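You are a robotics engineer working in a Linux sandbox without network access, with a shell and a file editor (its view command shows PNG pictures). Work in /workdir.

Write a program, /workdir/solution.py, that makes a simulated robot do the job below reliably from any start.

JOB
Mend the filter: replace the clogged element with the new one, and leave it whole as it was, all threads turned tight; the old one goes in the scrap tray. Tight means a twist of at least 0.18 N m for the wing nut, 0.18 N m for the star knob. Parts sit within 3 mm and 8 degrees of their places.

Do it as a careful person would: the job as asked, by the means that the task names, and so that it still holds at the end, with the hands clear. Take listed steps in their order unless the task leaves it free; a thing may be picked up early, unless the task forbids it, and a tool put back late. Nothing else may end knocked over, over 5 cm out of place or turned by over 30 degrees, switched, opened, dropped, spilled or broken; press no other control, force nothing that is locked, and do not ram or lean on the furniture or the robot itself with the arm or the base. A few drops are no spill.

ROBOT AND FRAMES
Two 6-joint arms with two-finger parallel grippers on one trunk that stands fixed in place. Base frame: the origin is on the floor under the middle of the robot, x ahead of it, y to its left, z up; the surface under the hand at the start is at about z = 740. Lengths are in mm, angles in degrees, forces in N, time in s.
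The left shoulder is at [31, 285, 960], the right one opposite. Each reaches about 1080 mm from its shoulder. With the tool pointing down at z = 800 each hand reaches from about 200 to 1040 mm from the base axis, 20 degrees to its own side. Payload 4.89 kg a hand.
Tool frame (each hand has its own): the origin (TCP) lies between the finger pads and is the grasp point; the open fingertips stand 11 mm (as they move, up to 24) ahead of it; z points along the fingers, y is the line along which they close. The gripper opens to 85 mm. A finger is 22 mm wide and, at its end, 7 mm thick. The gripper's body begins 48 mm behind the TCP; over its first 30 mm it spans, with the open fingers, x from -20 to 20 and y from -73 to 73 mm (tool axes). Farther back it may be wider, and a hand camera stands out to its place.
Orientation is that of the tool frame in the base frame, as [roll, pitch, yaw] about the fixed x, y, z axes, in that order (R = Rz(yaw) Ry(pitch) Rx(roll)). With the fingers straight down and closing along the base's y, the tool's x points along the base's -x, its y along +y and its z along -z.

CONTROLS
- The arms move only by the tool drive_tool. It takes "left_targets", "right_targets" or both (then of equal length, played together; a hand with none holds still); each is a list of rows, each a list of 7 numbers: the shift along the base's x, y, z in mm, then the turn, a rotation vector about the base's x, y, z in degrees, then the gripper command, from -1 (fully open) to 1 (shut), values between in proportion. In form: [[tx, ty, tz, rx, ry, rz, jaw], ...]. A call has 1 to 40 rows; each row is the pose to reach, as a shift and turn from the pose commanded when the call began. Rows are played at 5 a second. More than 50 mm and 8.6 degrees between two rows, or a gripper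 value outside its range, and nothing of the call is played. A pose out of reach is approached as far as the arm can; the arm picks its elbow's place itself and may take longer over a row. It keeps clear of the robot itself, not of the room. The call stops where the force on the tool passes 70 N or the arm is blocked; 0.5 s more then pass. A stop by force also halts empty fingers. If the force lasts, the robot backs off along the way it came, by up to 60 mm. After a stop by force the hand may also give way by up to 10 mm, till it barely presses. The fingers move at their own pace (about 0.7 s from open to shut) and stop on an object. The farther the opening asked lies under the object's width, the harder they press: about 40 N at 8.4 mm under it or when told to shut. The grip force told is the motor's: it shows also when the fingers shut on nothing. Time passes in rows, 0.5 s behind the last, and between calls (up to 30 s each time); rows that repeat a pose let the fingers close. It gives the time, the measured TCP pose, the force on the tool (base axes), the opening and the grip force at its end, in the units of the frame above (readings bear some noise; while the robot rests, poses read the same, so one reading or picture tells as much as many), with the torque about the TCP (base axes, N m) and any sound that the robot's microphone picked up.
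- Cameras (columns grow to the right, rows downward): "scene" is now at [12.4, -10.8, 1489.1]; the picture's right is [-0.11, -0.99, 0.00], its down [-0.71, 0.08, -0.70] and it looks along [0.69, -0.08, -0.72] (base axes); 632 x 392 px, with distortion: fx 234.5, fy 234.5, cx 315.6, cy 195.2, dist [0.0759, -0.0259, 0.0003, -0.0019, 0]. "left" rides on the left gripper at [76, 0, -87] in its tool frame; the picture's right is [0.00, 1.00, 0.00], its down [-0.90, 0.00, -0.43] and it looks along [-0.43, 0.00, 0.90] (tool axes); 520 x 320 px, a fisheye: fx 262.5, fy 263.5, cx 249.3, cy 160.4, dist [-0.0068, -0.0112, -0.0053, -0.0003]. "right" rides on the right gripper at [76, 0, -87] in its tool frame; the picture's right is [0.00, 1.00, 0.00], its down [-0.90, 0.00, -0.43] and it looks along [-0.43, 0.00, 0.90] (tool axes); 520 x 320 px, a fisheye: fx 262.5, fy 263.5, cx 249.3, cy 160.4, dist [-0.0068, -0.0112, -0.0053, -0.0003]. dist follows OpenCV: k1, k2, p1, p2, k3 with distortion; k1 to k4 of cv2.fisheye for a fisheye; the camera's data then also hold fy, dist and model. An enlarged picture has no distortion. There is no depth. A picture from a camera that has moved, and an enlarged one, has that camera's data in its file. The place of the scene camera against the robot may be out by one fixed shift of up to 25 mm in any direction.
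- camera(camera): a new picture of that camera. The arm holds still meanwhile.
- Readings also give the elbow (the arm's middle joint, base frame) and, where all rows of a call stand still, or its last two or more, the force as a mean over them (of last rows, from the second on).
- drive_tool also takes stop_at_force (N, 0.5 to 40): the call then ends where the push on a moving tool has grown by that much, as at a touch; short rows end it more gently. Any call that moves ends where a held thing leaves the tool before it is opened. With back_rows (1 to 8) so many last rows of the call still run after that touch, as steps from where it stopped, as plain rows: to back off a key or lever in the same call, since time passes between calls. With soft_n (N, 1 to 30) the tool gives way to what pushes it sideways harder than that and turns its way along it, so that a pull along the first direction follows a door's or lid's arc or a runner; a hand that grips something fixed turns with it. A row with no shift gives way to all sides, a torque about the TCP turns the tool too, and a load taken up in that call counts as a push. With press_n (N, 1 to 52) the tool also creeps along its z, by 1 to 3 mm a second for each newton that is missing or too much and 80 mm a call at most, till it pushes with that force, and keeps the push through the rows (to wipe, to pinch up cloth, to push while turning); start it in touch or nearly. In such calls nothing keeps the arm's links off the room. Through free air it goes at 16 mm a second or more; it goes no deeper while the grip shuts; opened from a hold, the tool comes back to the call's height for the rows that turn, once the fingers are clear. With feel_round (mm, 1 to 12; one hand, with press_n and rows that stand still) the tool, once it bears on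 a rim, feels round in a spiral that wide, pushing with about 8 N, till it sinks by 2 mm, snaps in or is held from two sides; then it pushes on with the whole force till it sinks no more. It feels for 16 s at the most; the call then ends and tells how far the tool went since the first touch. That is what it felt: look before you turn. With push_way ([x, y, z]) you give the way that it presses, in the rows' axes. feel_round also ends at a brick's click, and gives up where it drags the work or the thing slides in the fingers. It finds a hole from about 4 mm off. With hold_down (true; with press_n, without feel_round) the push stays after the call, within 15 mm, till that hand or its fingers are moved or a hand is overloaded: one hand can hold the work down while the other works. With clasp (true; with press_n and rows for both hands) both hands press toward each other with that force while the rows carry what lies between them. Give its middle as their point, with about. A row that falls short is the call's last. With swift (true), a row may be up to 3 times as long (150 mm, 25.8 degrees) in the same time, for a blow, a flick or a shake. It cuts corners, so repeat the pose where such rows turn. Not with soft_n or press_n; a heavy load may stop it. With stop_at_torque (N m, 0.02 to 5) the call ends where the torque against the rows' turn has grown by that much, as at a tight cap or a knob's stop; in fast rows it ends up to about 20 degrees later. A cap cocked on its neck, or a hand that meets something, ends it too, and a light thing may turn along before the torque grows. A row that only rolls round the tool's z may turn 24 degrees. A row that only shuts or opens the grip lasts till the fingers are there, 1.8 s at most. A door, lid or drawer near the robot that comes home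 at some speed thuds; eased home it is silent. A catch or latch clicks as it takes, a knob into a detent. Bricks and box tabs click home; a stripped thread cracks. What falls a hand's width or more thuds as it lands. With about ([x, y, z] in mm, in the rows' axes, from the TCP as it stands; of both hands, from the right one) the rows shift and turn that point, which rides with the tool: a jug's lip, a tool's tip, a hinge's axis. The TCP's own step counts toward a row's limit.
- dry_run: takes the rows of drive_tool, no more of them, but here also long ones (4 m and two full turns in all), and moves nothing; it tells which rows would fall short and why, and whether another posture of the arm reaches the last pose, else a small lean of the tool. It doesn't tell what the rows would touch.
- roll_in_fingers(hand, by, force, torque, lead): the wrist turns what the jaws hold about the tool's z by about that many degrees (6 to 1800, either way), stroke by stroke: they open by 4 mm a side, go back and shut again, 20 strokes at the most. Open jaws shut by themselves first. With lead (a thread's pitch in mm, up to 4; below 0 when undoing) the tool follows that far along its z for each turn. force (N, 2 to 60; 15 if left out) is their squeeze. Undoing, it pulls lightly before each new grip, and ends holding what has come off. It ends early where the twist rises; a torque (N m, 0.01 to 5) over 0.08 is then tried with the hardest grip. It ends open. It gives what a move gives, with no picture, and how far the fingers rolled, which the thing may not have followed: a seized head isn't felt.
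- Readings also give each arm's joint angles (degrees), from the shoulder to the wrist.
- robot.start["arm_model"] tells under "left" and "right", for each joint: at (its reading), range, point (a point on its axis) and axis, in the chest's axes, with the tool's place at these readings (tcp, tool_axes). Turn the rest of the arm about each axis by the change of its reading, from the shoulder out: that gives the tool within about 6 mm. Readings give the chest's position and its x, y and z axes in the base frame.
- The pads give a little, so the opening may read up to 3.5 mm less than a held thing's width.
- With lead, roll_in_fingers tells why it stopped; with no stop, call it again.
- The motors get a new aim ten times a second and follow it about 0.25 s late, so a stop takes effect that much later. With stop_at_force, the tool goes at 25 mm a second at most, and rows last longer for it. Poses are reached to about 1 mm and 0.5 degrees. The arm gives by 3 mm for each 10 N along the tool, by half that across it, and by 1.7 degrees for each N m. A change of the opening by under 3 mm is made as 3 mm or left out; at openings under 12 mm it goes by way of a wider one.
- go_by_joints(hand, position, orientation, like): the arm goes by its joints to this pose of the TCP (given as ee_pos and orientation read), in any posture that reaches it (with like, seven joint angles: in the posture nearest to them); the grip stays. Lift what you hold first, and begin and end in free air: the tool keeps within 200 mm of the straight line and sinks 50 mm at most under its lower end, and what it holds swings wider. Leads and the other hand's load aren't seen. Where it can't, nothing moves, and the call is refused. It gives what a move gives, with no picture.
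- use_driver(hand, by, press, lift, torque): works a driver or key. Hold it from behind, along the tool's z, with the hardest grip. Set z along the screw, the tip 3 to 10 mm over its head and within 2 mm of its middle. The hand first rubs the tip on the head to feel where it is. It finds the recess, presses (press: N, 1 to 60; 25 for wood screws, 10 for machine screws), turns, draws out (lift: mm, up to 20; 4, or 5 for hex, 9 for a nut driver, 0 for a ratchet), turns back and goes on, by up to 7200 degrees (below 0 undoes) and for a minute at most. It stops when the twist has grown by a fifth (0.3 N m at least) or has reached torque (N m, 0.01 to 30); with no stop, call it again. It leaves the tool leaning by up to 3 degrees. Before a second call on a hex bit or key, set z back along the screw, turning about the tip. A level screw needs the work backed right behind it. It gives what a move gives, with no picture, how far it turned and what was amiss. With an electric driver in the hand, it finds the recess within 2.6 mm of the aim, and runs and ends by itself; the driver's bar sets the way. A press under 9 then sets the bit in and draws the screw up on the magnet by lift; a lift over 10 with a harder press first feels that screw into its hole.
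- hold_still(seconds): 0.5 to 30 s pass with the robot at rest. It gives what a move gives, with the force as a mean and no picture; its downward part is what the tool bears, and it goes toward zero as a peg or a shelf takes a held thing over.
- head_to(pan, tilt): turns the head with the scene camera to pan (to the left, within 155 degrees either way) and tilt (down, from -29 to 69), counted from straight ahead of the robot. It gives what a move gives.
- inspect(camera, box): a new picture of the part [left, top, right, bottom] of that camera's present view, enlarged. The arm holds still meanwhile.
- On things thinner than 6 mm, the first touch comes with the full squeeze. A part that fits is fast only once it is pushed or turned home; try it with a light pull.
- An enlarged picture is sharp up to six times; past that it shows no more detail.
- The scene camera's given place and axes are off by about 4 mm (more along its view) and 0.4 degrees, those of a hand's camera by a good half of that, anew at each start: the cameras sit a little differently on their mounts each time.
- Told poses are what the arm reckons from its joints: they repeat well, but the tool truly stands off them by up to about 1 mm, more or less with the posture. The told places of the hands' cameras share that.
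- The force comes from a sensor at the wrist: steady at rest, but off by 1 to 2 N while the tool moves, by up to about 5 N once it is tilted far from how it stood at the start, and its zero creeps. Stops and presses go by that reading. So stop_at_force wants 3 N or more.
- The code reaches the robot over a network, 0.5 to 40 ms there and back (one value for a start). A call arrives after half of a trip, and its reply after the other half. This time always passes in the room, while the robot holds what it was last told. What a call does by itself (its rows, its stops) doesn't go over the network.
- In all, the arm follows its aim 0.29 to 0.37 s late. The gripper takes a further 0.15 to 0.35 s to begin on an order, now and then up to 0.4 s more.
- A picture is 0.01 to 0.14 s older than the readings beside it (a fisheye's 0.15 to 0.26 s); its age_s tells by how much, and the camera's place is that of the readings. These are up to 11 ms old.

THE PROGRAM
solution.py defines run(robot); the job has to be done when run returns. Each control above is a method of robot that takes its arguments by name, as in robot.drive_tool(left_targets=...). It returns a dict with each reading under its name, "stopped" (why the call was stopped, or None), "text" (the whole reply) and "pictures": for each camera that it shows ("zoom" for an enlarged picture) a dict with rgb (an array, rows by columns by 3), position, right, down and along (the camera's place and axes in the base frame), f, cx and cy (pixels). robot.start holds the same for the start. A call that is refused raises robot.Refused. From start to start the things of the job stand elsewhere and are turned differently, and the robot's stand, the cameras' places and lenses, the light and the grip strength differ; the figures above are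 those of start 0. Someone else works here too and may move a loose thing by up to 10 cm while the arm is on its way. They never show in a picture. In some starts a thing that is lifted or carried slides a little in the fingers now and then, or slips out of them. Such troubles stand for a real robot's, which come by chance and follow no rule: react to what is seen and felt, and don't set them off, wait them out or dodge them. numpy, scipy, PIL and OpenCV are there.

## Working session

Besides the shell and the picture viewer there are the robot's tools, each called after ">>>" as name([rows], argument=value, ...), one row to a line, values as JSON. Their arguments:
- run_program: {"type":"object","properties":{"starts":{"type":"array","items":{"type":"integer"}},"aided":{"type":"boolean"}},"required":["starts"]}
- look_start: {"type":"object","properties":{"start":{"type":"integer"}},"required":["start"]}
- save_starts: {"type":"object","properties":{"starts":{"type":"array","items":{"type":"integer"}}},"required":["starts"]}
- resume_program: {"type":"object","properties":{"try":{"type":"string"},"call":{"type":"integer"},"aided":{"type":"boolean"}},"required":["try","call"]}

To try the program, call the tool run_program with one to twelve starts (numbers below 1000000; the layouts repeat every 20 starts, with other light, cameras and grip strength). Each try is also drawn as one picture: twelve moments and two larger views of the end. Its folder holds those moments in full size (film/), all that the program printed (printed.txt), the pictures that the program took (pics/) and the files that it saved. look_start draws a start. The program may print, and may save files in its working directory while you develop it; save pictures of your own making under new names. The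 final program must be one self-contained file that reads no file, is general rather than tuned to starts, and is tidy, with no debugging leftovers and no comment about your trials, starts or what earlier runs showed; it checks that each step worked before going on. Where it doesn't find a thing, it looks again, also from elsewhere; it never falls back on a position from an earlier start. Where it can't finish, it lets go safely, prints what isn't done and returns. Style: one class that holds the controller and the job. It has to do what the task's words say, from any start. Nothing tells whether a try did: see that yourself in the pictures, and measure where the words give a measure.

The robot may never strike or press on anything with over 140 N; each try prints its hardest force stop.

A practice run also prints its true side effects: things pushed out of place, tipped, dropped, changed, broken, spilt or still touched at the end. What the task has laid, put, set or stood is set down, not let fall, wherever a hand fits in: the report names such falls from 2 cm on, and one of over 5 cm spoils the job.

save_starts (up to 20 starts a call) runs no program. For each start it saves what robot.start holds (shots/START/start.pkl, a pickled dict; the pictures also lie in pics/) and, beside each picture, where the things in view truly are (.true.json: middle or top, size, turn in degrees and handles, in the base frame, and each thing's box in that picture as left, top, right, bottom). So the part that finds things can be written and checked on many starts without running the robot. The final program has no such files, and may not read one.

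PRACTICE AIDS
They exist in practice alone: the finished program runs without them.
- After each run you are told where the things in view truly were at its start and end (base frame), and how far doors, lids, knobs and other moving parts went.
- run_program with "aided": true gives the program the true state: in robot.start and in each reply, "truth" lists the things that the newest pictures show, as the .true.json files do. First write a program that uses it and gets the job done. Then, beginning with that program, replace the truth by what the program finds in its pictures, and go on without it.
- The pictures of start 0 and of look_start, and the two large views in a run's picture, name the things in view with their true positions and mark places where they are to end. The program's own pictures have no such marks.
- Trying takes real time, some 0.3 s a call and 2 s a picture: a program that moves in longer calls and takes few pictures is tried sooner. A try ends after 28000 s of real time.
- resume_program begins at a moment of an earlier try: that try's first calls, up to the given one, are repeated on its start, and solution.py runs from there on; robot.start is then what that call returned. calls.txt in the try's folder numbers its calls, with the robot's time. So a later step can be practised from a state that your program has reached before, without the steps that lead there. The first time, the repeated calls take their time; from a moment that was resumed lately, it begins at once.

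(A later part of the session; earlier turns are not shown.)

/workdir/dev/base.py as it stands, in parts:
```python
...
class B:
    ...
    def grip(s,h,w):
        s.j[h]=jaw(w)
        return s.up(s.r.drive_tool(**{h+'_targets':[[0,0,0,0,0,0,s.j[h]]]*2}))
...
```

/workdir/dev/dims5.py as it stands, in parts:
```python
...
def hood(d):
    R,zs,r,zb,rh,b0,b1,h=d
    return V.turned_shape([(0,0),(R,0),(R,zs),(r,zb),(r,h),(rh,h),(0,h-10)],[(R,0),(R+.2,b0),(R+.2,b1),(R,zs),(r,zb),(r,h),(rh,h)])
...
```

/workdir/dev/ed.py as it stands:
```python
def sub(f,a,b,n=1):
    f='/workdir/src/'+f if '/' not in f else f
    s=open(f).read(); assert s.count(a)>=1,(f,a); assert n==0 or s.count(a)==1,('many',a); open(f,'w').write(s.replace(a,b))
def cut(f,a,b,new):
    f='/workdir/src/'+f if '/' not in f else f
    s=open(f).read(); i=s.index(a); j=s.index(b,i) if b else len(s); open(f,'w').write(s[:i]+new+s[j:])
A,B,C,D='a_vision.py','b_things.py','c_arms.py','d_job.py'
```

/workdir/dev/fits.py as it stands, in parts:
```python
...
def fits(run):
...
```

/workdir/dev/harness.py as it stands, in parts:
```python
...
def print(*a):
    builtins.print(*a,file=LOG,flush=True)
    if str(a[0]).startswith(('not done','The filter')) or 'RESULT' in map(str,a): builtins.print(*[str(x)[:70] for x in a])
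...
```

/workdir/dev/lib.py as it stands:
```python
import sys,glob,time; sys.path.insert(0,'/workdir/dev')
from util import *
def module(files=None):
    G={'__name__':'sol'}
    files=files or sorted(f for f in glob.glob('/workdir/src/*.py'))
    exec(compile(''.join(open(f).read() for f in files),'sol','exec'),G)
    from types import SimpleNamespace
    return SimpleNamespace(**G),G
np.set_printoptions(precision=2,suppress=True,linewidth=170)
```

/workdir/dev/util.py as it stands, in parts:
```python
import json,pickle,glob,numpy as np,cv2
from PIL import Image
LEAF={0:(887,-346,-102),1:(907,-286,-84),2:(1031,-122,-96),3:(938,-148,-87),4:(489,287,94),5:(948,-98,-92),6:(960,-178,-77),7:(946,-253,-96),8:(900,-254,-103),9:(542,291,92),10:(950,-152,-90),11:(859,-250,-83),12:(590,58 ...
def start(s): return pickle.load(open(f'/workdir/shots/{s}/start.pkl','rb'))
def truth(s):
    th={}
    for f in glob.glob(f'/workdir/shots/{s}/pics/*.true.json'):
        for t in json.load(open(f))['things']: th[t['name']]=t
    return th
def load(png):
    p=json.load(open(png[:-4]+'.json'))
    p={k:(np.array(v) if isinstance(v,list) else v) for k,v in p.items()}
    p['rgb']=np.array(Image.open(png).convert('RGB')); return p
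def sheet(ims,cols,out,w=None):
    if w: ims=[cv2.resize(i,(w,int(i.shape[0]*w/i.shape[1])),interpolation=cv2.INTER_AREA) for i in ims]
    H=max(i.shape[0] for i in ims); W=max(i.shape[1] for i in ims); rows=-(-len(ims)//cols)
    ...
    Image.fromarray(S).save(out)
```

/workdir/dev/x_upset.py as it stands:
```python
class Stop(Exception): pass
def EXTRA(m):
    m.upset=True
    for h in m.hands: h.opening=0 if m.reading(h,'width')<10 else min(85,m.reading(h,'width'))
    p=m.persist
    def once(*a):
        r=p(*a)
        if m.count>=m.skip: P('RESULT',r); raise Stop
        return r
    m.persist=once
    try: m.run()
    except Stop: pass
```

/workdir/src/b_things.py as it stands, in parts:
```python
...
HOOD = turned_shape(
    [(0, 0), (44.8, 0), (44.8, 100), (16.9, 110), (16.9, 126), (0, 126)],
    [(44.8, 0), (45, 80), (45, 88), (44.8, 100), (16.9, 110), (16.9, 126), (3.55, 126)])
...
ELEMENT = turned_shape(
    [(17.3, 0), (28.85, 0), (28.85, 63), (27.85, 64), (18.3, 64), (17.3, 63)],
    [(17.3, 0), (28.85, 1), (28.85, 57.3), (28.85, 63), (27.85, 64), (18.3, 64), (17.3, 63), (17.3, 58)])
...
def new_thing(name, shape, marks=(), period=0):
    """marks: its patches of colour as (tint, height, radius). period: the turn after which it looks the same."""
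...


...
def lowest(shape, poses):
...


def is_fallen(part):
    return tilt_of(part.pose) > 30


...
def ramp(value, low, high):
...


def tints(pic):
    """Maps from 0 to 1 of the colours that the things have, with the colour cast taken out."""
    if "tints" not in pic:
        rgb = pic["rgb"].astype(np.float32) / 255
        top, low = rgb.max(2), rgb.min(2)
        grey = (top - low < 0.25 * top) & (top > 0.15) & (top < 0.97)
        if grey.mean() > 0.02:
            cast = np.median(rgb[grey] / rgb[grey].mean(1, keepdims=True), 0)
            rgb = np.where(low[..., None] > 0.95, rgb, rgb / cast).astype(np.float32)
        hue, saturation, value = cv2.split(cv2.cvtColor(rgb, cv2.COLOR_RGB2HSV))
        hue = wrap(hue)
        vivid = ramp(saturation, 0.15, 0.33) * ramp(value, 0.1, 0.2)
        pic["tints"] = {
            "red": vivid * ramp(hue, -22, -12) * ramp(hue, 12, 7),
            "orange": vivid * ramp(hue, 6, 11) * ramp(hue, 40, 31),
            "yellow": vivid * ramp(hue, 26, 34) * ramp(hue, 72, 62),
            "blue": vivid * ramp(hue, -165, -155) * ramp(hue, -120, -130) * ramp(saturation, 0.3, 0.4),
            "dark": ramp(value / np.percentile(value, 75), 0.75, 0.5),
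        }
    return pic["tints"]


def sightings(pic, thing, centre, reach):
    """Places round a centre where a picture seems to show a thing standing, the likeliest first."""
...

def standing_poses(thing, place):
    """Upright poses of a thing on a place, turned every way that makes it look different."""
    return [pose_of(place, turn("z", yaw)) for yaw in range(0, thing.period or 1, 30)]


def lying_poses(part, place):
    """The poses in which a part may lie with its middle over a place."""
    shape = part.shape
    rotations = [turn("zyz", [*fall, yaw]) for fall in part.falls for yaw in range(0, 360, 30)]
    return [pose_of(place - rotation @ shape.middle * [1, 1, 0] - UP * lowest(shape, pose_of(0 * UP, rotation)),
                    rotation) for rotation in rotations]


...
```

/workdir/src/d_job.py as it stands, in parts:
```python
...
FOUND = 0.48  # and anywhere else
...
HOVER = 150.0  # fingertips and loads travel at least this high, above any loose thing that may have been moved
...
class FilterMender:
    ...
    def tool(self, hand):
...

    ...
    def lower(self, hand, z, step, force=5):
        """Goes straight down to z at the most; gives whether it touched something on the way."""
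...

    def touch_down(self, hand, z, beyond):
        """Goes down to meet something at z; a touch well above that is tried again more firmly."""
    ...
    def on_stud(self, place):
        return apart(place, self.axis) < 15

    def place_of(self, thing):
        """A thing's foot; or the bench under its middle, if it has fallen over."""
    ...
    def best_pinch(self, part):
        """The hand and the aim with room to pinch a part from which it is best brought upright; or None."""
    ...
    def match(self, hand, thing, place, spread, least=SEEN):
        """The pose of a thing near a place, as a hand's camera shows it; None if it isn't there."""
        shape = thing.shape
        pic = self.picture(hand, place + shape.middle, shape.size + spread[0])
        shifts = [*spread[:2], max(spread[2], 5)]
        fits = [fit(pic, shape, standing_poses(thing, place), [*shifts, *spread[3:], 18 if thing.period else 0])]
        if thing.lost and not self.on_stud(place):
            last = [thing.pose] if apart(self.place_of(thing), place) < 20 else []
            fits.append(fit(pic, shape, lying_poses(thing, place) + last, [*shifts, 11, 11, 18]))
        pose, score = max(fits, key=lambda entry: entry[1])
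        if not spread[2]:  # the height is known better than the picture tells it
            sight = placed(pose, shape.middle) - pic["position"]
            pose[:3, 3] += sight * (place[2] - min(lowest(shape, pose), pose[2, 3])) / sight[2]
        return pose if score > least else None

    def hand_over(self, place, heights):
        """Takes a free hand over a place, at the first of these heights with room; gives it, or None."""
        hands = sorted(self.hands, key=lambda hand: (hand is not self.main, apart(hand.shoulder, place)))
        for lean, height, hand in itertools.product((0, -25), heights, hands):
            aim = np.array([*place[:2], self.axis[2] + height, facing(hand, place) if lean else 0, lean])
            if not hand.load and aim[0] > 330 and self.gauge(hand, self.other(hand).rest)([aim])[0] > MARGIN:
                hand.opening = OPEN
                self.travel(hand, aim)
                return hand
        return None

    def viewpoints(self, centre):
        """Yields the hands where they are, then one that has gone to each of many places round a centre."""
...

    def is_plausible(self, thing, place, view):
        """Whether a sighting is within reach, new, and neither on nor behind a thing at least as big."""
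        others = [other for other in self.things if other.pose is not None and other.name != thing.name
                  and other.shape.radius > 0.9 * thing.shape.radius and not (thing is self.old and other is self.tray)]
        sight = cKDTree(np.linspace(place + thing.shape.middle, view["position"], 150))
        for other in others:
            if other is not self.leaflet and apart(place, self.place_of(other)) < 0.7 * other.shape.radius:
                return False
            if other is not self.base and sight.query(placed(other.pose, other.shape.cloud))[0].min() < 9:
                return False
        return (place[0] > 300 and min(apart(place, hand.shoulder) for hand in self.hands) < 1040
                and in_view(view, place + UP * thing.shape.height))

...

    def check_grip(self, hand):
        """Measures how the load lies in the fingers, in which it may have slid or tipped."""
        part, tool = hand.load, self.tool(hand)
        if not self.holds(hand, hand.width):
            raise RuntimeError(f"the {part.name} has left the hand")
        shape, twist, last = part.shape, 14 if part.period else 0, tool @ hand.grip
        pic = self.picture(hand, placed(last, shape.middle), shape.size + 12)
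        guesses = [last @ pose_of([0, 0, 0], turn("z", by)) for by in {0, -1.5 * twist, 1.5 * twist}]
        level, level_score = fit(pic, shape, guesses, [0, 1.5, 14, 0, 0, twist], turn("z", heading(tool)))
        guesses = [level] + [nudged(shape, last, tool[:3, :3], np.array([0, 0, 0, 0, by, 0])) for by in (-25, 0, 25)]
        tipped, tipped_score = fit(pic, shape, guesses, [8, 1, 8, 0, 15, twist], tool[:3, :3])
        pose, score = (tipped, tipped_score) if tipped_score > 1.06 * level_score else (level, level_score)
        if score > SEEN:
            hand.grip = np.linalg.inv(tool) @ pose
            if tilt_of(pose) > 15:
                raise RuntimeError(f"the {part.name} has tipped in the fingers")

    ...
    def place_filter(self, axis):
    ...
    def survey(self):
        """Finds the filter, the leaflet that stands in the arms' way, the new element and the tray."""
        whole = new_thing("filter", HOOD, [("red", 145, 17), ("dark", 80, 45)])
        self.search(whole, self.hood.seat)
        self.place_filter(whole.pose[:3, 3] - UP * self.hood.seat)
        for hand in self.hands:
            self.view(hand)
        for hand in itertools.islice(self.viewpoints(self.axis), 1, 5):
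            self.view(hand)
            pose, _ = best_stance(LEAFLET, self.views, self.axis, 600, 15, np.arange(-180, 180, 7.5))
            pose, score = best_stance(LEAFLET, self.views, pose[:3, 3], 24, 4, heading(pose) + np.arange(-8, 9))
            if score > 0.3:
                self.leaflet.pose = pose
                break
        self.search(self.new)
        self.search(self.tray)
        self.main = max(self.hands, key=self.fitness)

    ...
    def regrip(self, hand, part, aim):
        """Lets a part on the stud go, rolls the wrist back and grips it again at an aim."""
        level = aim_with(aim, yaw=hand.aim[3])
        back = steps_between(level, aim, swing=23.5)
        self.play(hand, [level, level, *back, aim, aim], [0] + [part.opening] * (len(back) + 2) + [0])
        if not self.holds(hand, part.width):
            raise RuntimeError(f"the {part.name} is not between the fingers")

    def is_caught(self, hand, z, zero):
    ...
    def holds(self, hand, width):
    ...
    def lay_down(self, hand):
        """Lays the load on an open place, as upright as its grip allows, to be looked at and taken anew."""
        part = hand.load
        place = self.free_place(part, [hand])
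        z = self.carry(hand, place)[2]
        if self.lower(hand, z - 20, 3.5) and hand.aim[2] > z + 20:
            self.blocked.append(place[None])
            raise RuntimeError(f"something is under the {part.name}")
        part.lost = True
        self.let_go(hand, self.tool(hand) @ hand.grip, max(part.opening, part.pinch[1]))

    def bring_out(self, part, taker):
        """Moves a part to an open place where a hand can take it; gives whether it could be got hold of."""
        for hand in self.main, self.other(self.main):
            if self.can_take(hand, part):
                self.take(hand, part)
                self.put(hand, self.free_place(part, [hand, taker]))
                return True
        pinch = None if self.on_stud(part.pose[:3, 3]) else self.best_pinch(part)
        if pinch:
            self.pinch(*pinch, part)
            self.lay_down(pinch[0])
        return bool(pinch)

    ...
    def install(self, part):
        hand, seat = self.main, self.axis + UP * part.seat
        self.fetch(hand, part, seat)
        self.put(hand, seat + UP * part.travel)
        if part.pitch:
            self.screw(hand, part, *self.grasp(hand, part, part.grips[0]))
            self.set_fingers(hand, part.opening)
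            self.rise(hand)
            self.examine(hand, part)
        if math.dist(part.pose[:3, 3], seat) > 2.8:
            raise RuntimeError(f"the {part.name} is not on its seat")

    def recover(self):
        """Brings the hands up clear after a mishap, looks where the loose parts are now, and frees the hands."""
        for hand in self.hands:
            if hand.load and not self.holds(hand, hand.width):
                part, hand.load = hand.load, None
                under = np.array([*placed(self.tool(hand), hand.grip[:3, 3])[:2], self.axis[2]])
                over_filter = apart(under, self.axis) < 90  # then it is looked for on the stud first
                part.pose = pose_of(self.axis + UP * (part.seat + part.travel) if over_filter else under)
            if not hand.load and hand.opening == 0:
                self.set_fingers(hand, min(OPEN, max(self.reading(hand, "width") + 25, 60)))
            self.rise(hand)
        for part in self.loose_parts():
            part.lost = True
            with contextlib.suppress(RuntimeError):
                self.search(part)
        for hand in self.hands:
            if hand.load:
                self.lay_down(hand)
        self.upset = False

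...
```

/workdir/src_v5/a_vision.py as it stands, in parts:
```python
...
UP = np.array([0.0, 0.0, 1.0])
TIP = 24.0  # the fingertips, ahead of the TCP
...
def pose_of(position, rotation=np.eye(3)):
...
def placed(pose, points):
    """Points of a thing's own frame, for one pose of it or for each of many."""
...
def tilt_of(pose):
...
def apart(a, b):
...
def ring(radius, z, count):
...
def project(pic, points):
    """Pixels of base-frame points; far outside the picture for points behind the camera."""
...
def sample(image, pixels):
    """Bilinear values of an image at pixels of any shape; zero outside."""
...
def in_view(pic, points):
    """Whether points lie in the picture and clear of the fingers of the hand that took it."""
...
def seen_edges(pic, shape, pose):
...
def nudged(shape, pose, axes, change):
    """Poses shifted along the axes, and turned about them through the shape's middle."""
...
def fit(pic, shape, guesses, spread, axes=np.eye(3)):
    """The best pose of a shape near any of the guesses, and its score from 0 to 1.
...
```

View /tmp/m.png

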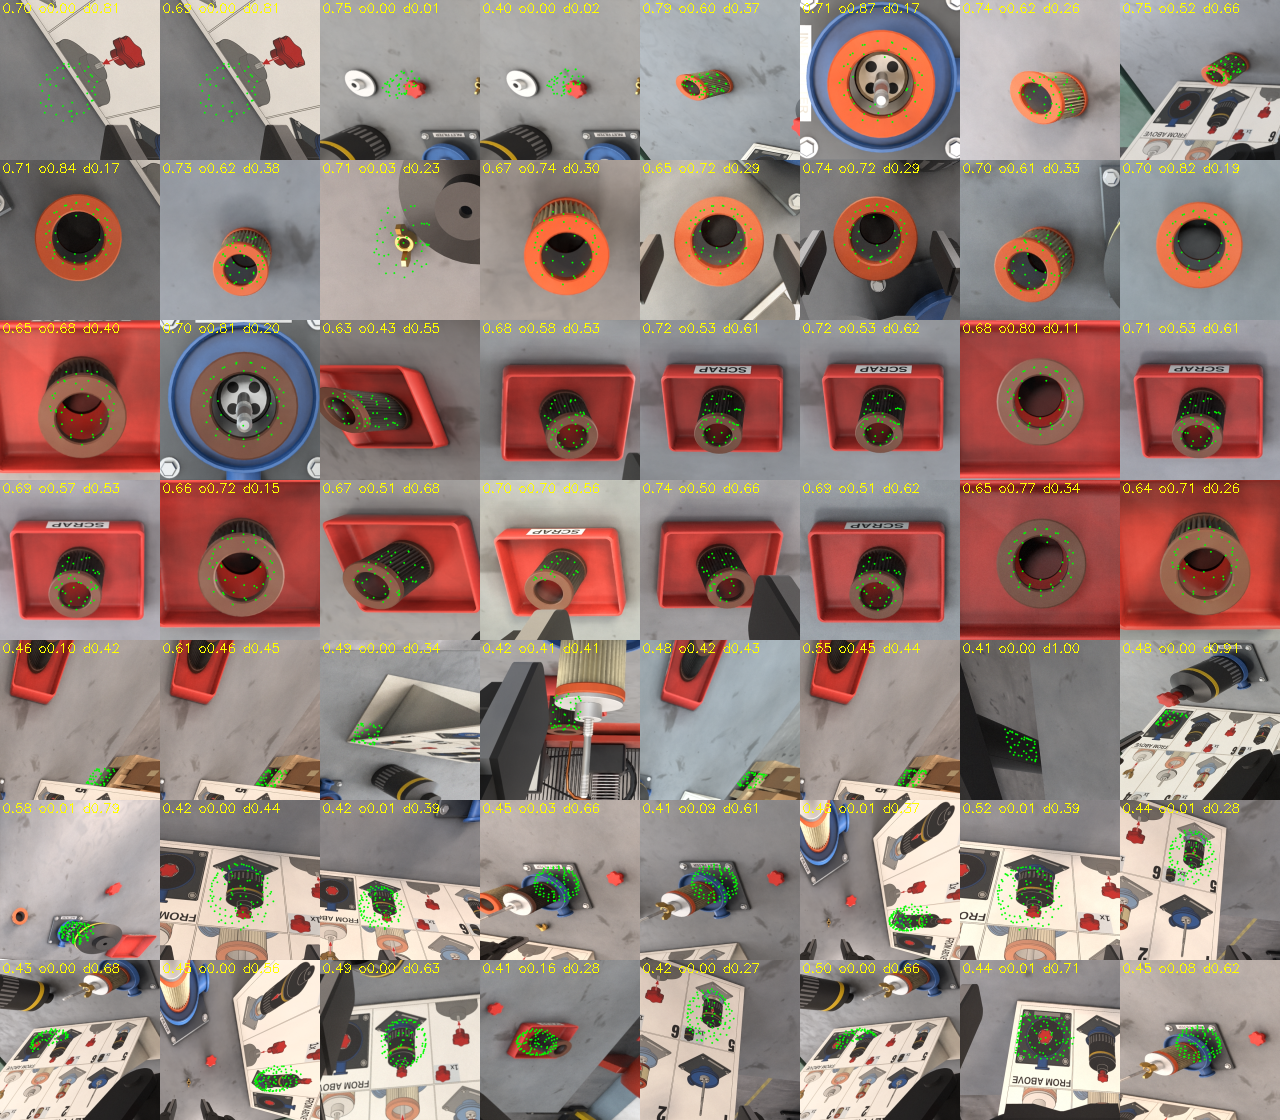

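```bash
cd /workdir; cat > /tmp/v.py <<'EOF'
import sys; sys.path.insert(0,'/workdir/dev')
from lib import *
S,G=module()
out=pickle.load(open('/tmp/colour.pkl','rb'))
def hsv(rgb):
    rgb = rgb.astype(np.float32) / 255
    top, low = rgb.max(2), rgb.min(2)
    grey = (top - low < 0.25 * top) & (top > 0.15) & (top < 0.97)
    if grey.mean() > 0.02:
        cast = np.median(rgb[grey] / rgb[grey].mean(1, keepdims=True), 0)
        rgb = np.where(low[..., None] > 0.95, rgb, rgb / cast).astype(np.float32)
    return cv2.cvtColor(rgb, cv2.COLOR_RGB2HSV)
R={}
for o in out:
    if o['shape']=='ELEMENT' and o['lab']!='false' and not o['held'] and o['t']['orange']>0.3:
        H=hsv(np.array(Image.open(o['png']).convert('RGB'))); v75=np.percentile(H[...,2],75)
        h,s,v=S.sample(H,o['px']).T; m=(h>8)&(h<35)&(s>0.2)&(v>0.15)
        if m.sum()<5: continue
        m&=v>=np.median(v[m])
        R.setdefault((o['run'],o['lab'][:3]),[]).append([np.median(s[m]),np.median(v[m]),np.median(v[m]*s[m]),np.median(v[m]*s[m])/v75])
for lab in 'new','clo':
    A=np.concatenate([v for k,v in R.items() if k[1]==lab]); print(lab,len(A)); print(np.percentile(A,[0,2,10,50,90,98,100],axis=0).T)
for k in sorted({k[0] for k in R}):
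    print(k,*[f"{lab} s {np.min(R[k,lab],0)[0]:.2f}-{np.max(R[k,lab],0)[0]:.2f} c {np.min(R[k,lab],0)[2]:.2f}-{np.max(R[k,lab],0)[2]:.2f} |" for lab in('new','clo') if (k,lab) in R])
EOF
python3 /tmp/v.py
```

```text
new 151
[[0.44 0.52 0.6  0.72 0.74 0.74 0.75]
 [0.52 0.74 0.78 0.91 0.98 1.03 1.03]
 [0.23 0.49 0.55 0.62 0.68 0.71 0.73]
 [0.42 0.59 0.74 1.03 1.16 1.27 1.3 ]]
clo 125
[[0.37 0.4  0.41 0.43 0.46 0.47 0.49]
 [0.24 0.41 0.46 0.54 0.62 0.65 0.67]
 [0.1  0.18 0.21 0.23 0.26 0.29 0.3 ]
 [0.15 0.28 0.32 0.36 0.41 0.44 0.46]]
/044_start7 new s 0.61-0.71 c 0.57-0.68 | clo s 0.41-0.47 c 0.23-0.26 |
/045_start5 new s 0.72-0.74 c 0.56-0.71 | clo s 0.41-0.44 c 0.22-0.24 |
/045_start6 new s 0.66-0.74 c 0.54-0.67 | clo s 0.42-0.44 c 0.21-0.22 |
/045_start8 new s 0.44-0.73 c 0.23-0.68 | clo s 0.42-0.44 c 0.22-0.25 |
045_start10 new s 0.58-0.70 c 0.57-0.72 | clo s 0.41-0.45 c 0.26-0.28 |
045_start11 new s 0.68-0.73 c 0.66-0.70 | clo s 0.41-0.43 c 0.21-0.25 |
045_start13 new s 0.73-0.74 c 0.55-0.58 | clo s 0.42-0.43 c 0.21-0.26 |
045_start15 new s 0.49-0.72 c 0.43-0.58 | clo s 0.43-0.49 c 0.27-0.30 |
045_start16 new s 0.53-0.73 c 0.54-0.62 | clo s 0.39-0.43 c 0.22-0.26 |
045_start17 new s 0.50-0.72 c 0.50-0.69 | clo s 0.41-0.43 c 0.24-0.26 |
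045_start18 new s 0.71-0.73 c 0.62-0.67 | clo s 0.42-0.46 c 0.23-0.27 |
045_start19 new s 0.58-0.73 c 0.49-0.70 | clo s 0.42-0.44 c 0.19-0.24 |
053_start20 new s 0.66-0.74 c 0.61-0.68 | clo s 0.41-0.48 c 0.10-0.29 |
053_start23 new s 0.60-0.74 c 0.57-0.66 | clo s 0.42-0.43 c 0.22-0.26 |
053_start24 new s 0.59-0.74 c 0.49-0.67 | clo s 0.42-0.46 c 0.19-0.22 |
053_start25 new s 0.70-0.73 c 0.62-0.68 | clo s 0.41-0.43 c 0.23-0.26 |
053_start26 new s 0.52-0.73 c 0.50-0.71 | clo s 0.41-0.43 c 0.22-0.25 |
053_start27 new s 0.59-0.64 c 0.57-0.63 |
053_start29 new s 0.67-0.74 c 0.55-0.66 | clo s 0.42-0.47 c 0.19-0.27 |
053_start30 new s 0.70-0.72 c 0.66-0.73 | clo s 0.37-0.41 c 0.18-0.24 |
053_start31 new s 0.61-0.74 c 0.54-0.71 | clo s 0.45-0.47 c 0.18-0.26 |
053_start33 new s 0.68-0.75 c 0.51-0.67 | clo s 0.42-0.43 c 0.22-0.23 |
053_start35 new s 0.58-0.75 c 0.50-0.65 | clo s 0.39-0.44 c 0.18-0.24 |
053_start38 new s 0.66-0.71 c 0.63-0.70 | clo s 0.41-0.44 c 0.22-0.26 |
51_start121 clo s 0.44-0.48 c 0.19-0.23 |
```

```bash
cd /workdir; cat > /tmp/e.py <<'EOF'
import sys; sys.path.insert(0,'/workdir/dev')
from ed import *
sub(B,'''        pic["tints"] = {
            "red": vivid * ramp(hue, -22, -12) * ramp(hue, 12, 7),
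            "orange": vivid * ramp(hue, 6, 11) * ramp(hue, 40, 31),
''','''        orange = vivid * ramp(hue, 6, 11) * ramp(hue, 40, 31)
        pic["tints"] = {
            "red": vivid * ramp(hue, -22, -12) * ramp(hue, 12, 7),
            "orange": orange,
            "bright orange": orange * ramp(saturation * (1 + value), 0.8, 0.95),
''')
sub(B,'''def standing_poses(''','''def is_clean(pic, pose):
    """Whether an element has the orange caps of the new one, and not the brown ones of the clogged one."""
    caps = project(pic, placed(pose, np.array([ring(24, 2, 24), ring(24, ELEMENT.height - 2, 24)])))
    return sample(tints(pic)["bright orange"], caps).mean(1).max() > 0.3


def standing_poses(''')
sub(B,'return tilt_of(part.pose) > 30','return tilt_of(part.pose) > 10')
EOF
python3 /tmp/e.py
cat > dev/colour2.py <<'EOF'
import sys,os,re; sys.path.insert(0,'/workdir/dev')
from lib import *
S,G=module()
R={}
for d in sorted(glob.glob('/workdir/runs/0[345]*_*')):
    if not os.path.exists(d+'/fits.pkl'): continue
    try: F=pickle.load(open(d+'/fits.pkl','rb'))
    except Exception: continue
    J=[(f[:-5]+'.png',json.load(open(f))) for f in glob.glob(d+'/pics/*_zoom.json')]
    if not J: continue
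    K=np.array([[*j['position'],*(np.array(j['along'])*300),j['f']/10,j['cx'],j['cy']] for _,j in J])
    for f in F:
        if f['shape']!='ELEMENT' or f['score']<0.48 or f['spread'][0] in (0,8): continue
        p=f['pic']; dist=np.linalg.norm(K-[*p['position'],*(np.array(p['along'])*300),p['f']/10,p['cx'],p['cy']],axis=1)
        if np.sort(dist)[0]>8: continue
        mid=S.placed(f['pose'],S.ELEMENT.middle); lab=None
        for n in ('new element','clogged element'):
            t=f['truth'].get(n)
            if t and np.linalg.norm(mid-t['centre'])<15 and abs(S.tilt_of(f['pose'])%180-t['tilt']%180)<20: lab=n
        if not lab: continue
        png=J[dist.argmin()][0]
        pic=dict(p,rgb=np.array(Image.open(png).convert('RGB')))
        caps=S.project(pic,S.placed(f['pose'],np.array([S.ring(24,2,24),S.ring(24,62,24)])))
        R.setdefault((lab,S.tilt_of(f['pose'])>30),[]).append((S.sample(S.tints(pic)['bright orange'],caps).mean(1).max(),png[14:]))
for k,v in R.items():
    v.sort(); print(k,len(v),np.percentile([a for a,_ in v],[0,1,5,50,95,99,100]),[(round(float(a),2),b) for a,b in (v[:3] if k[0][0]=='n' else v[-3:])])
EOF
time python3 dev/colour2.py
```

```text
('clogged element', False) 310 [0.   0.   0.   0.   0.01 0.02 0.06] [(0.02, '037_start7/pics/396_zoom.png'), (0.03, '046_start12/pics/403_zoom.png'), (0.06, '045_start15/pics/358_zoom.png')]
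('new element', False) 345 [0.5  0.66 0.79 1.   1.   1.   1.  ] [(0.5, '042_start2/pics/247_zoom.png'), (0.53, '042_start2/pics/247_zoom.png'), (0.62, '042_start2/pics/147_zoom.png')]
real	0m46.098s
user	0m45.031s
sys	0m1.038s
```

```bash
cd /workdir; cat > /tmp/e.py <<'EOF'
import sys; sys.path.insert(0,'/workdir/dev')
from ed import *
sub(B,'.mean(1).max() > 0.3','.mean(1).max() > 0.25')
sub(B,'''def lying_poses(''','''def askew_poses(part, place):
    """The poses in which a part may be caught on the stud: over its place, upright or leaning any way."""
    return [nudged(part.shape, pose, np.eye(3), np.array([0, 0, z, *lean]))
            for pose in standing_poses(part, place) for z in (5, 30) for lean in [0 * UP, *ring(15, 0, 6)]]


def lying_poses(''')
sub(D,'return apart(place, self.axis) < 15','return apart(place, self.axis) < 30')
cut(D,'''        shifts = [*spread[:2], max(spread[2], 5)]''','''    def hand_over(''','''        shifts = [*spread[:2], max(spread[2], 5)]
        guesses = (askew_poses if spread[3] else standing_poses)(thing, place)
        pose, score = fit(pic, shape, guesses, [*shifts, *spread[3:], 18 if thing.period else 0])
        if thing.lost and not self.on_stud(place):
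            last = [thing.pose] if apart(self.place_of(thing), place) < 20 else []
            lying, lying_score = fit(pic, shape, lying_poses(thing, place) + last, [*shifts, 11, 11, 18])
            if lying_score > 1.05 * score:
                pose, score = lying, lying_score
        if score < least or thing.lost and shape is ELEMENT and is_clean(pic, pose) != (thing is self.new):
            return None
        if not spread[2]:  # the height is known better than the picture tells it
            sight = placed(pose, shape.middle) - pic["position"]
            pose[:3, 3] += sight * (place[2] - min(lowest(shape, pose), pose[2, 3])) / sight[2]
        return pose

''')
cut(D,'''    def is_plausible(''','''    def check_grip(''','''    def is_plausible(self, thing, middle, view):
        """Whether a thing's middle could be seen at a point: within reach, neither in nor behind a bigger thing."""
        shape = thing.shape
        others = [other for other in self.things if other.pose is not None and other.name != thing.name
                  and other.shape.radius > 0.9 * shape.radius and other is not self.base
                  and not (thing is self.old and other is self.tray)]
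        sight = cKDTree(np.linspace(middle, view["position"], 150))
        for other in others:
            least = 0 if other is self.leaflet else 0.7 * other.shape.radius + 0.4 * shape.radius
            if apart(middle, self.place_of(other)) < least:
                return False
            if sight.query(placed(other.pose, other.shape.cloud))[0].min() < 10:
                return False
        return (middle[0] > 300 and min(apart(middle, hand.shoulder) for hand in self.hands) < 1040
                and in_view(view, middle + shape.middle))

    def search(self, thing, height=0):
        """Finds a thing that is on the bench, or at a height over it; first round its last place."""
        shape, known, tried = thing.shape, thing.pose is not None, []
        centre = self.place_of(thing) if known else self.axis
        spread = max(25, 0.55 * shape.size)
        for hand in self.viewpoints(centre):
            view = self.view(hand)
            places = sorted(sightings(view, thing, self.axis + UP * height, 600), key=lambda place: (
                sum(apart(place, other) < 20 for other in tried) > 1, known and apart(place, centre) > 130))
            for place in itertools.islice((p for p in places if self.is_plausible(thing, p + shape.middle, view)), 3):
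                tried.append(place)
                pose = self.match(hand, thing, place, [spread, spread, 0, 0, 0], FOUND)
                if (pose is not None and self.is_plausible(thing, placed(pose, shape.middle), view)
                        and all(apart(pose[:3, 3], missed) > 10 for missed in thing.missed_at)):
                    thing.pose = pose
                    return
        thing.missed_at = []
        raise RuntimeError(f"the {thing.name} is not to be seen")

    def examine(self, hand, part):
        """Measures a part anew from close over its place."""
        place = self.place_of(part)
        pose = self.match(hand, part, place, [4, 4, 9, 0, 0] if self.on_stud(place) else [14, 14, 0, 0, 0])
        if pose is None and self.on_stud(place):
            pose = self.match(hand, part, place, [14, 14, 16, 9, 9], FOUND)
        if pose is None:
            part.lost = True
            raise RuntimeError(f"the {part.name} is not where it was")
        part.pose, part.missed_at = pose, []

    def expect_on_stud(self, part):
        part.pose, part.lost = pose_of(self.axis + UP * (part.seat + part.travel)), False

    def locate(self, part):
        """Finds a lost part. A sighting that a close look doesn't bear out is passed over next time."""
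        last_pose = part.pose
        try:
            self.search(part)
            part.missed_at.append(part.pose[:3, 3])
            heights = max(part.shape.height + 90, HOVER + TIP) + np.arange(0, 240, 70)
            hand = self.hand_over(self.place_of(part) + [50, 0, 0], heights)  # the camera nearly over it
            if hand is None:
                raise RuntimeError(f"the {part.name} seems to be out of reach")
            self.examine(hand, part)
        except RuntimeError:
            part.pose = last_pose
            if self.on_stud(last_pose[:3, 3]) and not part.missed_at:
                self.expect_on_stud(part)
            raise

''')
sub(D,'''        if not self.holds(hand, part.width):
            raise RuntimeError(f"the fingers missed the {part.name}")''','''        if not self.holds(hand, part.width):
            part.lost = True
            raise RuntimeError(f"the fingers missed the {part.name}")''')
sub(D,'if self.lower(hand, z - 20, 3.5) and hand.aim[2] > z + 20:','if self.touch_down(hand, z, 20) and hand.aim[2] > z + 20:')
sub(D,'pinch = None if self.on_stud(part.pose[:3, 3]) else self.best_pinch(part)','pinch = self.best_pinch(part) if is_fallen(part) or not self.on_stud(part.pose[:3, 3]) else None')
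sub(D,'seat) > 2.8:','seat) > (2.8 if part.pitch else 4.5):')
sub(D,'''                under = np.array([*placed(self.tool(hand), hand.grip[:3, 3])[:2], self.axis[2]])
                over_filter = apart(under, self.axis) < 90  # then it is looked for on the stud first
                part.pose = pose_of(self.axis + UP * (part.seat + part.travel) if over_filter else under)
''','''                part.pose = pose_of([*placed(self.tool(hand), hand.grip[:3, 3])[:2], self.axis[2]])
                if apart(part.pose[:3, 3], self.axis) < 90:
                    self.expect_on_stud(part)
''')
EOF
python3 /tmp/e.py
cat > /tmp/v.py <<'EOF'
import sys,os,re; sys.path.insert(0,'/workdir/dev')
from lib import *
S,G=module()
def getpic(d,f):
    J=[(g[:-5]+'.png',json.load(open(g))) for g in glob.glob(d+'/pics/*_zoom.json')]
    K=np.array([[*j['position'],*(np.array(j['along'])*300),j['f']/10,j['cx'],j['cy']] for _,j in J]); p=f['pic']
    dist=np.linalg.norm(K-[*p['position'],*(np.array(p['along'])*300),p['f']/10,p['cx'],p['cy']],axis=1)
    return dict(p,rgb=np.array(Image.open(J[dist.argmin()][0]).convert('RGB')))
ims=[]
for d in sorted(glob.glob('/workdir/runs/0[45]*_*')):
    try: F=pickle.load(open(d+'/fits.pkl','rb'))
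    except Exception: continue
    for f in F:
        if list(f['spread'][:5])==[14,14,14,8,8]:
            pic=getpic(d,f); sh=G[f['shape']]; per={'KNOB':60,'NUT':180}.get(f['shape'],0)
            part=S.SimpleNamespace(shape=sh,period=per); t=time.time()
            pose,sc=S.fit(pic,sh,S.askew_poses(part,f['guesses'][0][:3,3]),[14,14,16,9,9,18 if per else 0])
            print(d[14:],f['call'],f['shape'],round(f['score'],2),'->',round(sc,2),S.placed(pose,sh.middle),round(S.tilt_of(pose)),round(time.time()-t,1))
            im=pic['rgb'].copy()
            for x,y in S.project(pic,S.placed(pose,S.seen_edges(pic,sh,pose)[:,0])): cv2.circle(im,(int(x),int(y)),2,(0,255,0),-1)
            ims.append(cv2.resize(im,(240,240),interpolation=cv2.INTER_AREA))
sheet(ims,5,'/tmp/m.png')
EOF
python3 /tmp/v.py
```

```text
042_start0 116 KNOB 0.13 -> 0.15 [ 606.35 -128.19  950.28] 30 4.6
045_start18 547 HOOD 0.69 -> 0.69 [829.58  80.29 843.71] 0 1.7
045_start19 368 PLATE 0.6 -> 0.6 [671.43  19.51 849.88] 1 1.7
053_start20 462 PLATE 0.42 -> 0.41 [ 616.47 -130.23  854.35] 2 1.7
053_start24 123 KNOB 0.15 -> 0.16 [779.58  42.05 919.92] 6 3.4
053_start27 145 HOOD 0.33 -> 0.7 [ 672.07 -139.34  871.38] 18 1.7
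053_start27 258 HOOD 0.34 -> 0.4 [ 674.41 -135.73  851.34] 17 1.7
053_start27 360 HOOD 0.34 -> 0.4 [ 674.79 -135.26  850.4 ] 17 1.8
053_start29 493 NUT 0.19 -> 0.22 [772.54  28.52 877.95] 20 9.2
```

View /tmp/m.png

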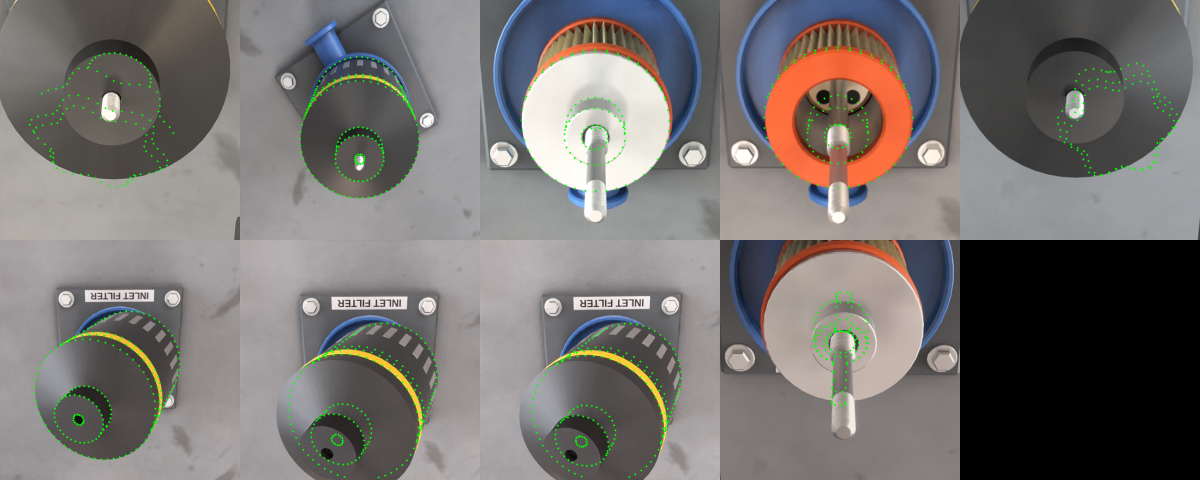

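```bash
cd /workdir; cat > /tmp/e.py <<'EOF'
import sys; sys.path.insert(0,'/workdir/dev')
from ed import *
sub(D,'np.linspace(middle, view["position"], 150))','np.linspace(middle, view["position"], 150)[4:])')
sub(D,'''        whole = new_thing("filter", HOOD, [("red", 145, 17), ("dark", 80, 45)])
        self.search(whole, self.hood.seat)
        self.place_filter(whole.pose[:3, 3] - UP * self.hood.seat)
''','''        if self.base.pose is None:
            whole = new_thing("filter", HOOD, [("red", 145, 17), ("dark", 80, 45)])
            self.search(whole, self.hood.seat)
            self.place_filter(whole.pose[:3, 3] - UP * self.hood.seat)
''')
EOF
python3 /tmp/e.py; ls runs/053_start27/state* runs/053_start33/state* runs/053_start38/state* | tr '\n' ' '; sed -n 130,141p runs/053_start27/calls.txt | tr '\n' ';'; echo;  sed -n 360,367p runs/053_start33/calls.txt | tr '\n' ';'; echo; sed -n 478,488p runs/053_start38/calls.txt | tr '\n' ';'; grep STEP runs/053_start27/log.txt
```

```text
runs/053_start27/state_0.pkl runs/053_start27/state_121.pkl runs/053_start27/state_360.pkl runs/053_start27/state_37.pkl runs/053_start27/state_5.pkl runs/053_start33/state_0.pkl runs/053_start33/state_14.pkl runs/053_start33/state_149.pkl runs/053_start33/state_175.pkl runs/053_start33/state_283.pkl runs/053_start33/state_309.pkl runs/053_start33/state_341.pkl runs/053_start33/state_46.pkl runs/053_start33/state_989.pkl runs/053_start38/state_0.pkl runs/053_start38/state_127.pkl runs/053_start38/state_13.pkl runs/053_start38/state_153.pkl runs/053_start38/state_259.pkl runs/053_start38/state_285.pkl runs/053_start38/state_319.pkl runs/053_start38/state_350.pkl runs/053_start38/state_377.pkl runs/053_start38/state_45.pkl runs/053_start38/state_717.pkl 130 192.4 s drive_tool;131 192.4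 s dry_run;132 195.1 s drive_tool;133 195.1 s dry_run;134 197.4 s drive_tool;135 197.4 s dry_run;136 199.3 s drive_tool;137 199.3 s dry_run;138 200.6 s drive_tool;139 200.6 s camera;140 200.7 s inspect;141 208.3 s inspect;
360 515.3 s dry_run;361 516.6 s drive_tool;362 516.6 s inspect;363 516.8 s dry_run;364 519.9 s drive_tool;365 519.9 s camera;366 520.0 s inspect;367 524.8 s camera;
478 746.2 s drive_tool;479 746.2 s dry_run;480 748.4 s drive_tool;481 748.5 s dry_run;482 750.2 s drive_tool;483 750.3 s dry_run;484 751.9 s drive_tool;485 751.9 s camera;486 752.0 s inspect;487 758.1 s inspect;488 762.8 s inspect;[0 0] STEP survey
[5 0] STEP calibrate
[37 46] STEP remove star knob
[121 178] STEP remove hood
[360 803] STEP withdraw
```

```bash
cd /workdir; cat > dev/multi.py <<'EOF'
"""multi.py extra.py run:call ... : a dev build that resumes any of these moments"""
import sys,glob,zlib,base64,re
s=''.join(open(f).read() for f in sorted(glob.glob('/workdir/src/*.py')))+open('/workdir/dev/harness.py').read()
M={}
for a in sys.argv[2:]:
    run,call=a.split(':'); call=int(call); d='/workdir/runs/'+run
    n=max(k for k in (int(re.search(r'state_(\d+)',f).group(1)) for f in glob.glob(d+'/state_*.pkl')) if k<=call)
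    t=[float(l.split()[1]) for l in open(d+'/calls.txt') if l.split()[0]==str(call)][0]
    M[t]=base64.b64encode(zlib.compress(open(f'{d}/state_{n}.pkl','rb').read())).decode(); print(a,n,t)
s+=open(sys.argv[1]).read()+f'''
MULTI={M!r}
_run=run
def run(robot):
    global RESUME
    RESUME=MULTI[min(MULTI,key=lambda t:abs(t-robot.start['time_s']))]; _run(robot)
'''
compile(s,'solution.py','exec'); open('/workdir/solution.py','w').write(s)
EOF
python3 dev/multi.py dev/x_upset.py 053_start27:138 053_start33:364 053_start38:484
```

```text
053_start27:138 121 200.6
053_start33:364 341 519.9
053_start38:484 377 751.9
```

>>> resume_program(try="053_start27", call=138, aided=true)

```text
start 27: the program ran to its end; ended at 359 s after 38 calls; force stops 0; side effects: none; picture: runs/054_start27/film.png
truly, at the start (base frame, mm): new element middle [609.0, -360.0, 772.0], turned -112.0 degrees; filter hood middle [670.0, -130.0, 843.0], turned -90.0 degrees; star knob middle [670.0, -130.0, 919.0], turned -90.0 degrees; scrap top [750.0, 230.0, 744.0], turned -90.0 degrees
truly, at the end (base frame, mm): new element middle [609.0, -360.0, 772.0], turned -112.0 degrees; filter hood middle [672.0, -138.0, 873.0], turned -90.0 degrees; star knob middle [516.0, -1.0, 753.0], turned -1.0 degrees; clogged element middle [670.0, -130.0, 812.0], turned -90.0 degrees; scrap top [750.0, 230.0, 744.0], turned -90.0 degrees; leaflet middle [946.0, -253.0, 873.0], turned -96.0 degrees
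[159 226] RESULT False
```

>>> resume_program(try="053_start33", call=364, aided=true)

```text
start 33: the program ran to its end; ended at 767 s after 124 calls; force stops 0; side effects: none; picture: runs/055_start33/film.png
truly, at the start (base frame, mm): new element middle [821.0, -87.0, 772.0], turned 157.0 degrees; filter hood middle [720.0, 20.0, 843.0], turned -90.0 degrees; star knob middle [720.0, 20.0, 919.0], turned -90.0 degrees; scrap top [800.0, 380.0, 744.0], turned -90.0 degrees
truly, at the end (base frame, mm): new element middle [720.0, 21.0, 812.0], turned -158.0 degrees; retaining plate middle [544.0, -127.0, 750.0], turned -90.0 degrees; filter hood middle [685.0, -177.0, 803.0], turned -90.0 degrees; wing nut middle [548.0, 120.0, 750.0], turned 159.0 degrees; star knob middle [553.0, -8.0, 753.0], turned 180.0 degrees; clogged element middle [797.0, 380.0, 776.0], turned -90.0 degrees; scrap top [800.0, 380.0, 744.0], turned -90.0 degrees; leaflet middle [989.0, -149.0, 873.0], turned -86.0 degrees; scrap tray middle [800.0, 380.0, 755.0], turned -90.0 degrees
[465 767] RESULT True
```

>>> resume_program(try="053_start38", call=484, aided=true)

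```text
start 38: the program ran to its end; ended at 1146 s after 193 calls; force stops 0; side effects: none; picture: runs/056_start38/film.png
truly, at the start (base frame, mm): new element middle [835.0, 291.0, 772.0], turned 58.0 degrees; filter hood middle [830.0, 80.0, 843.0], turned 90.0 degrees; star knob middle [830.0, 80.0, 919.0], turned 90.0 degrees; scrap top [750.0, -280.0, 744.0], turned 90.0 degrees; leaflet middle [567.0, 328.0, 873.0], turned 80.0 degrees; scrap tray middle [750.0, -280.0, 755.0], turned 90.0 degrees
truly, at the end (base frame, mm): new element middle [830.0, 80.0, 812.0], turned 87.0 degrees; retaining plate middle [829.0, 80.0, 849.0], turned 75.0 degrees; filter hood middle [749.0, 287.0, 803.0], turned 87.0 degrees; wing nut middle [830.0, 80.0, 870.0], turned 174.0 degrees; star knob middle [657.0, -20.0, 753.0], turned 179.0 degrees; clogged element middle [750.0, -291.0, 776.0], turned 88.0 degrees; scrap top [750.0, -280.0, 744.0], turned 90.0 degrees; leaflet middle [567.0, 328.0, 873.0], turned 80.0 degrees; scrap tray middle [750.0, -280.0, 755.0], turned 90.0 degrees
[570 1146] RESULT True
```

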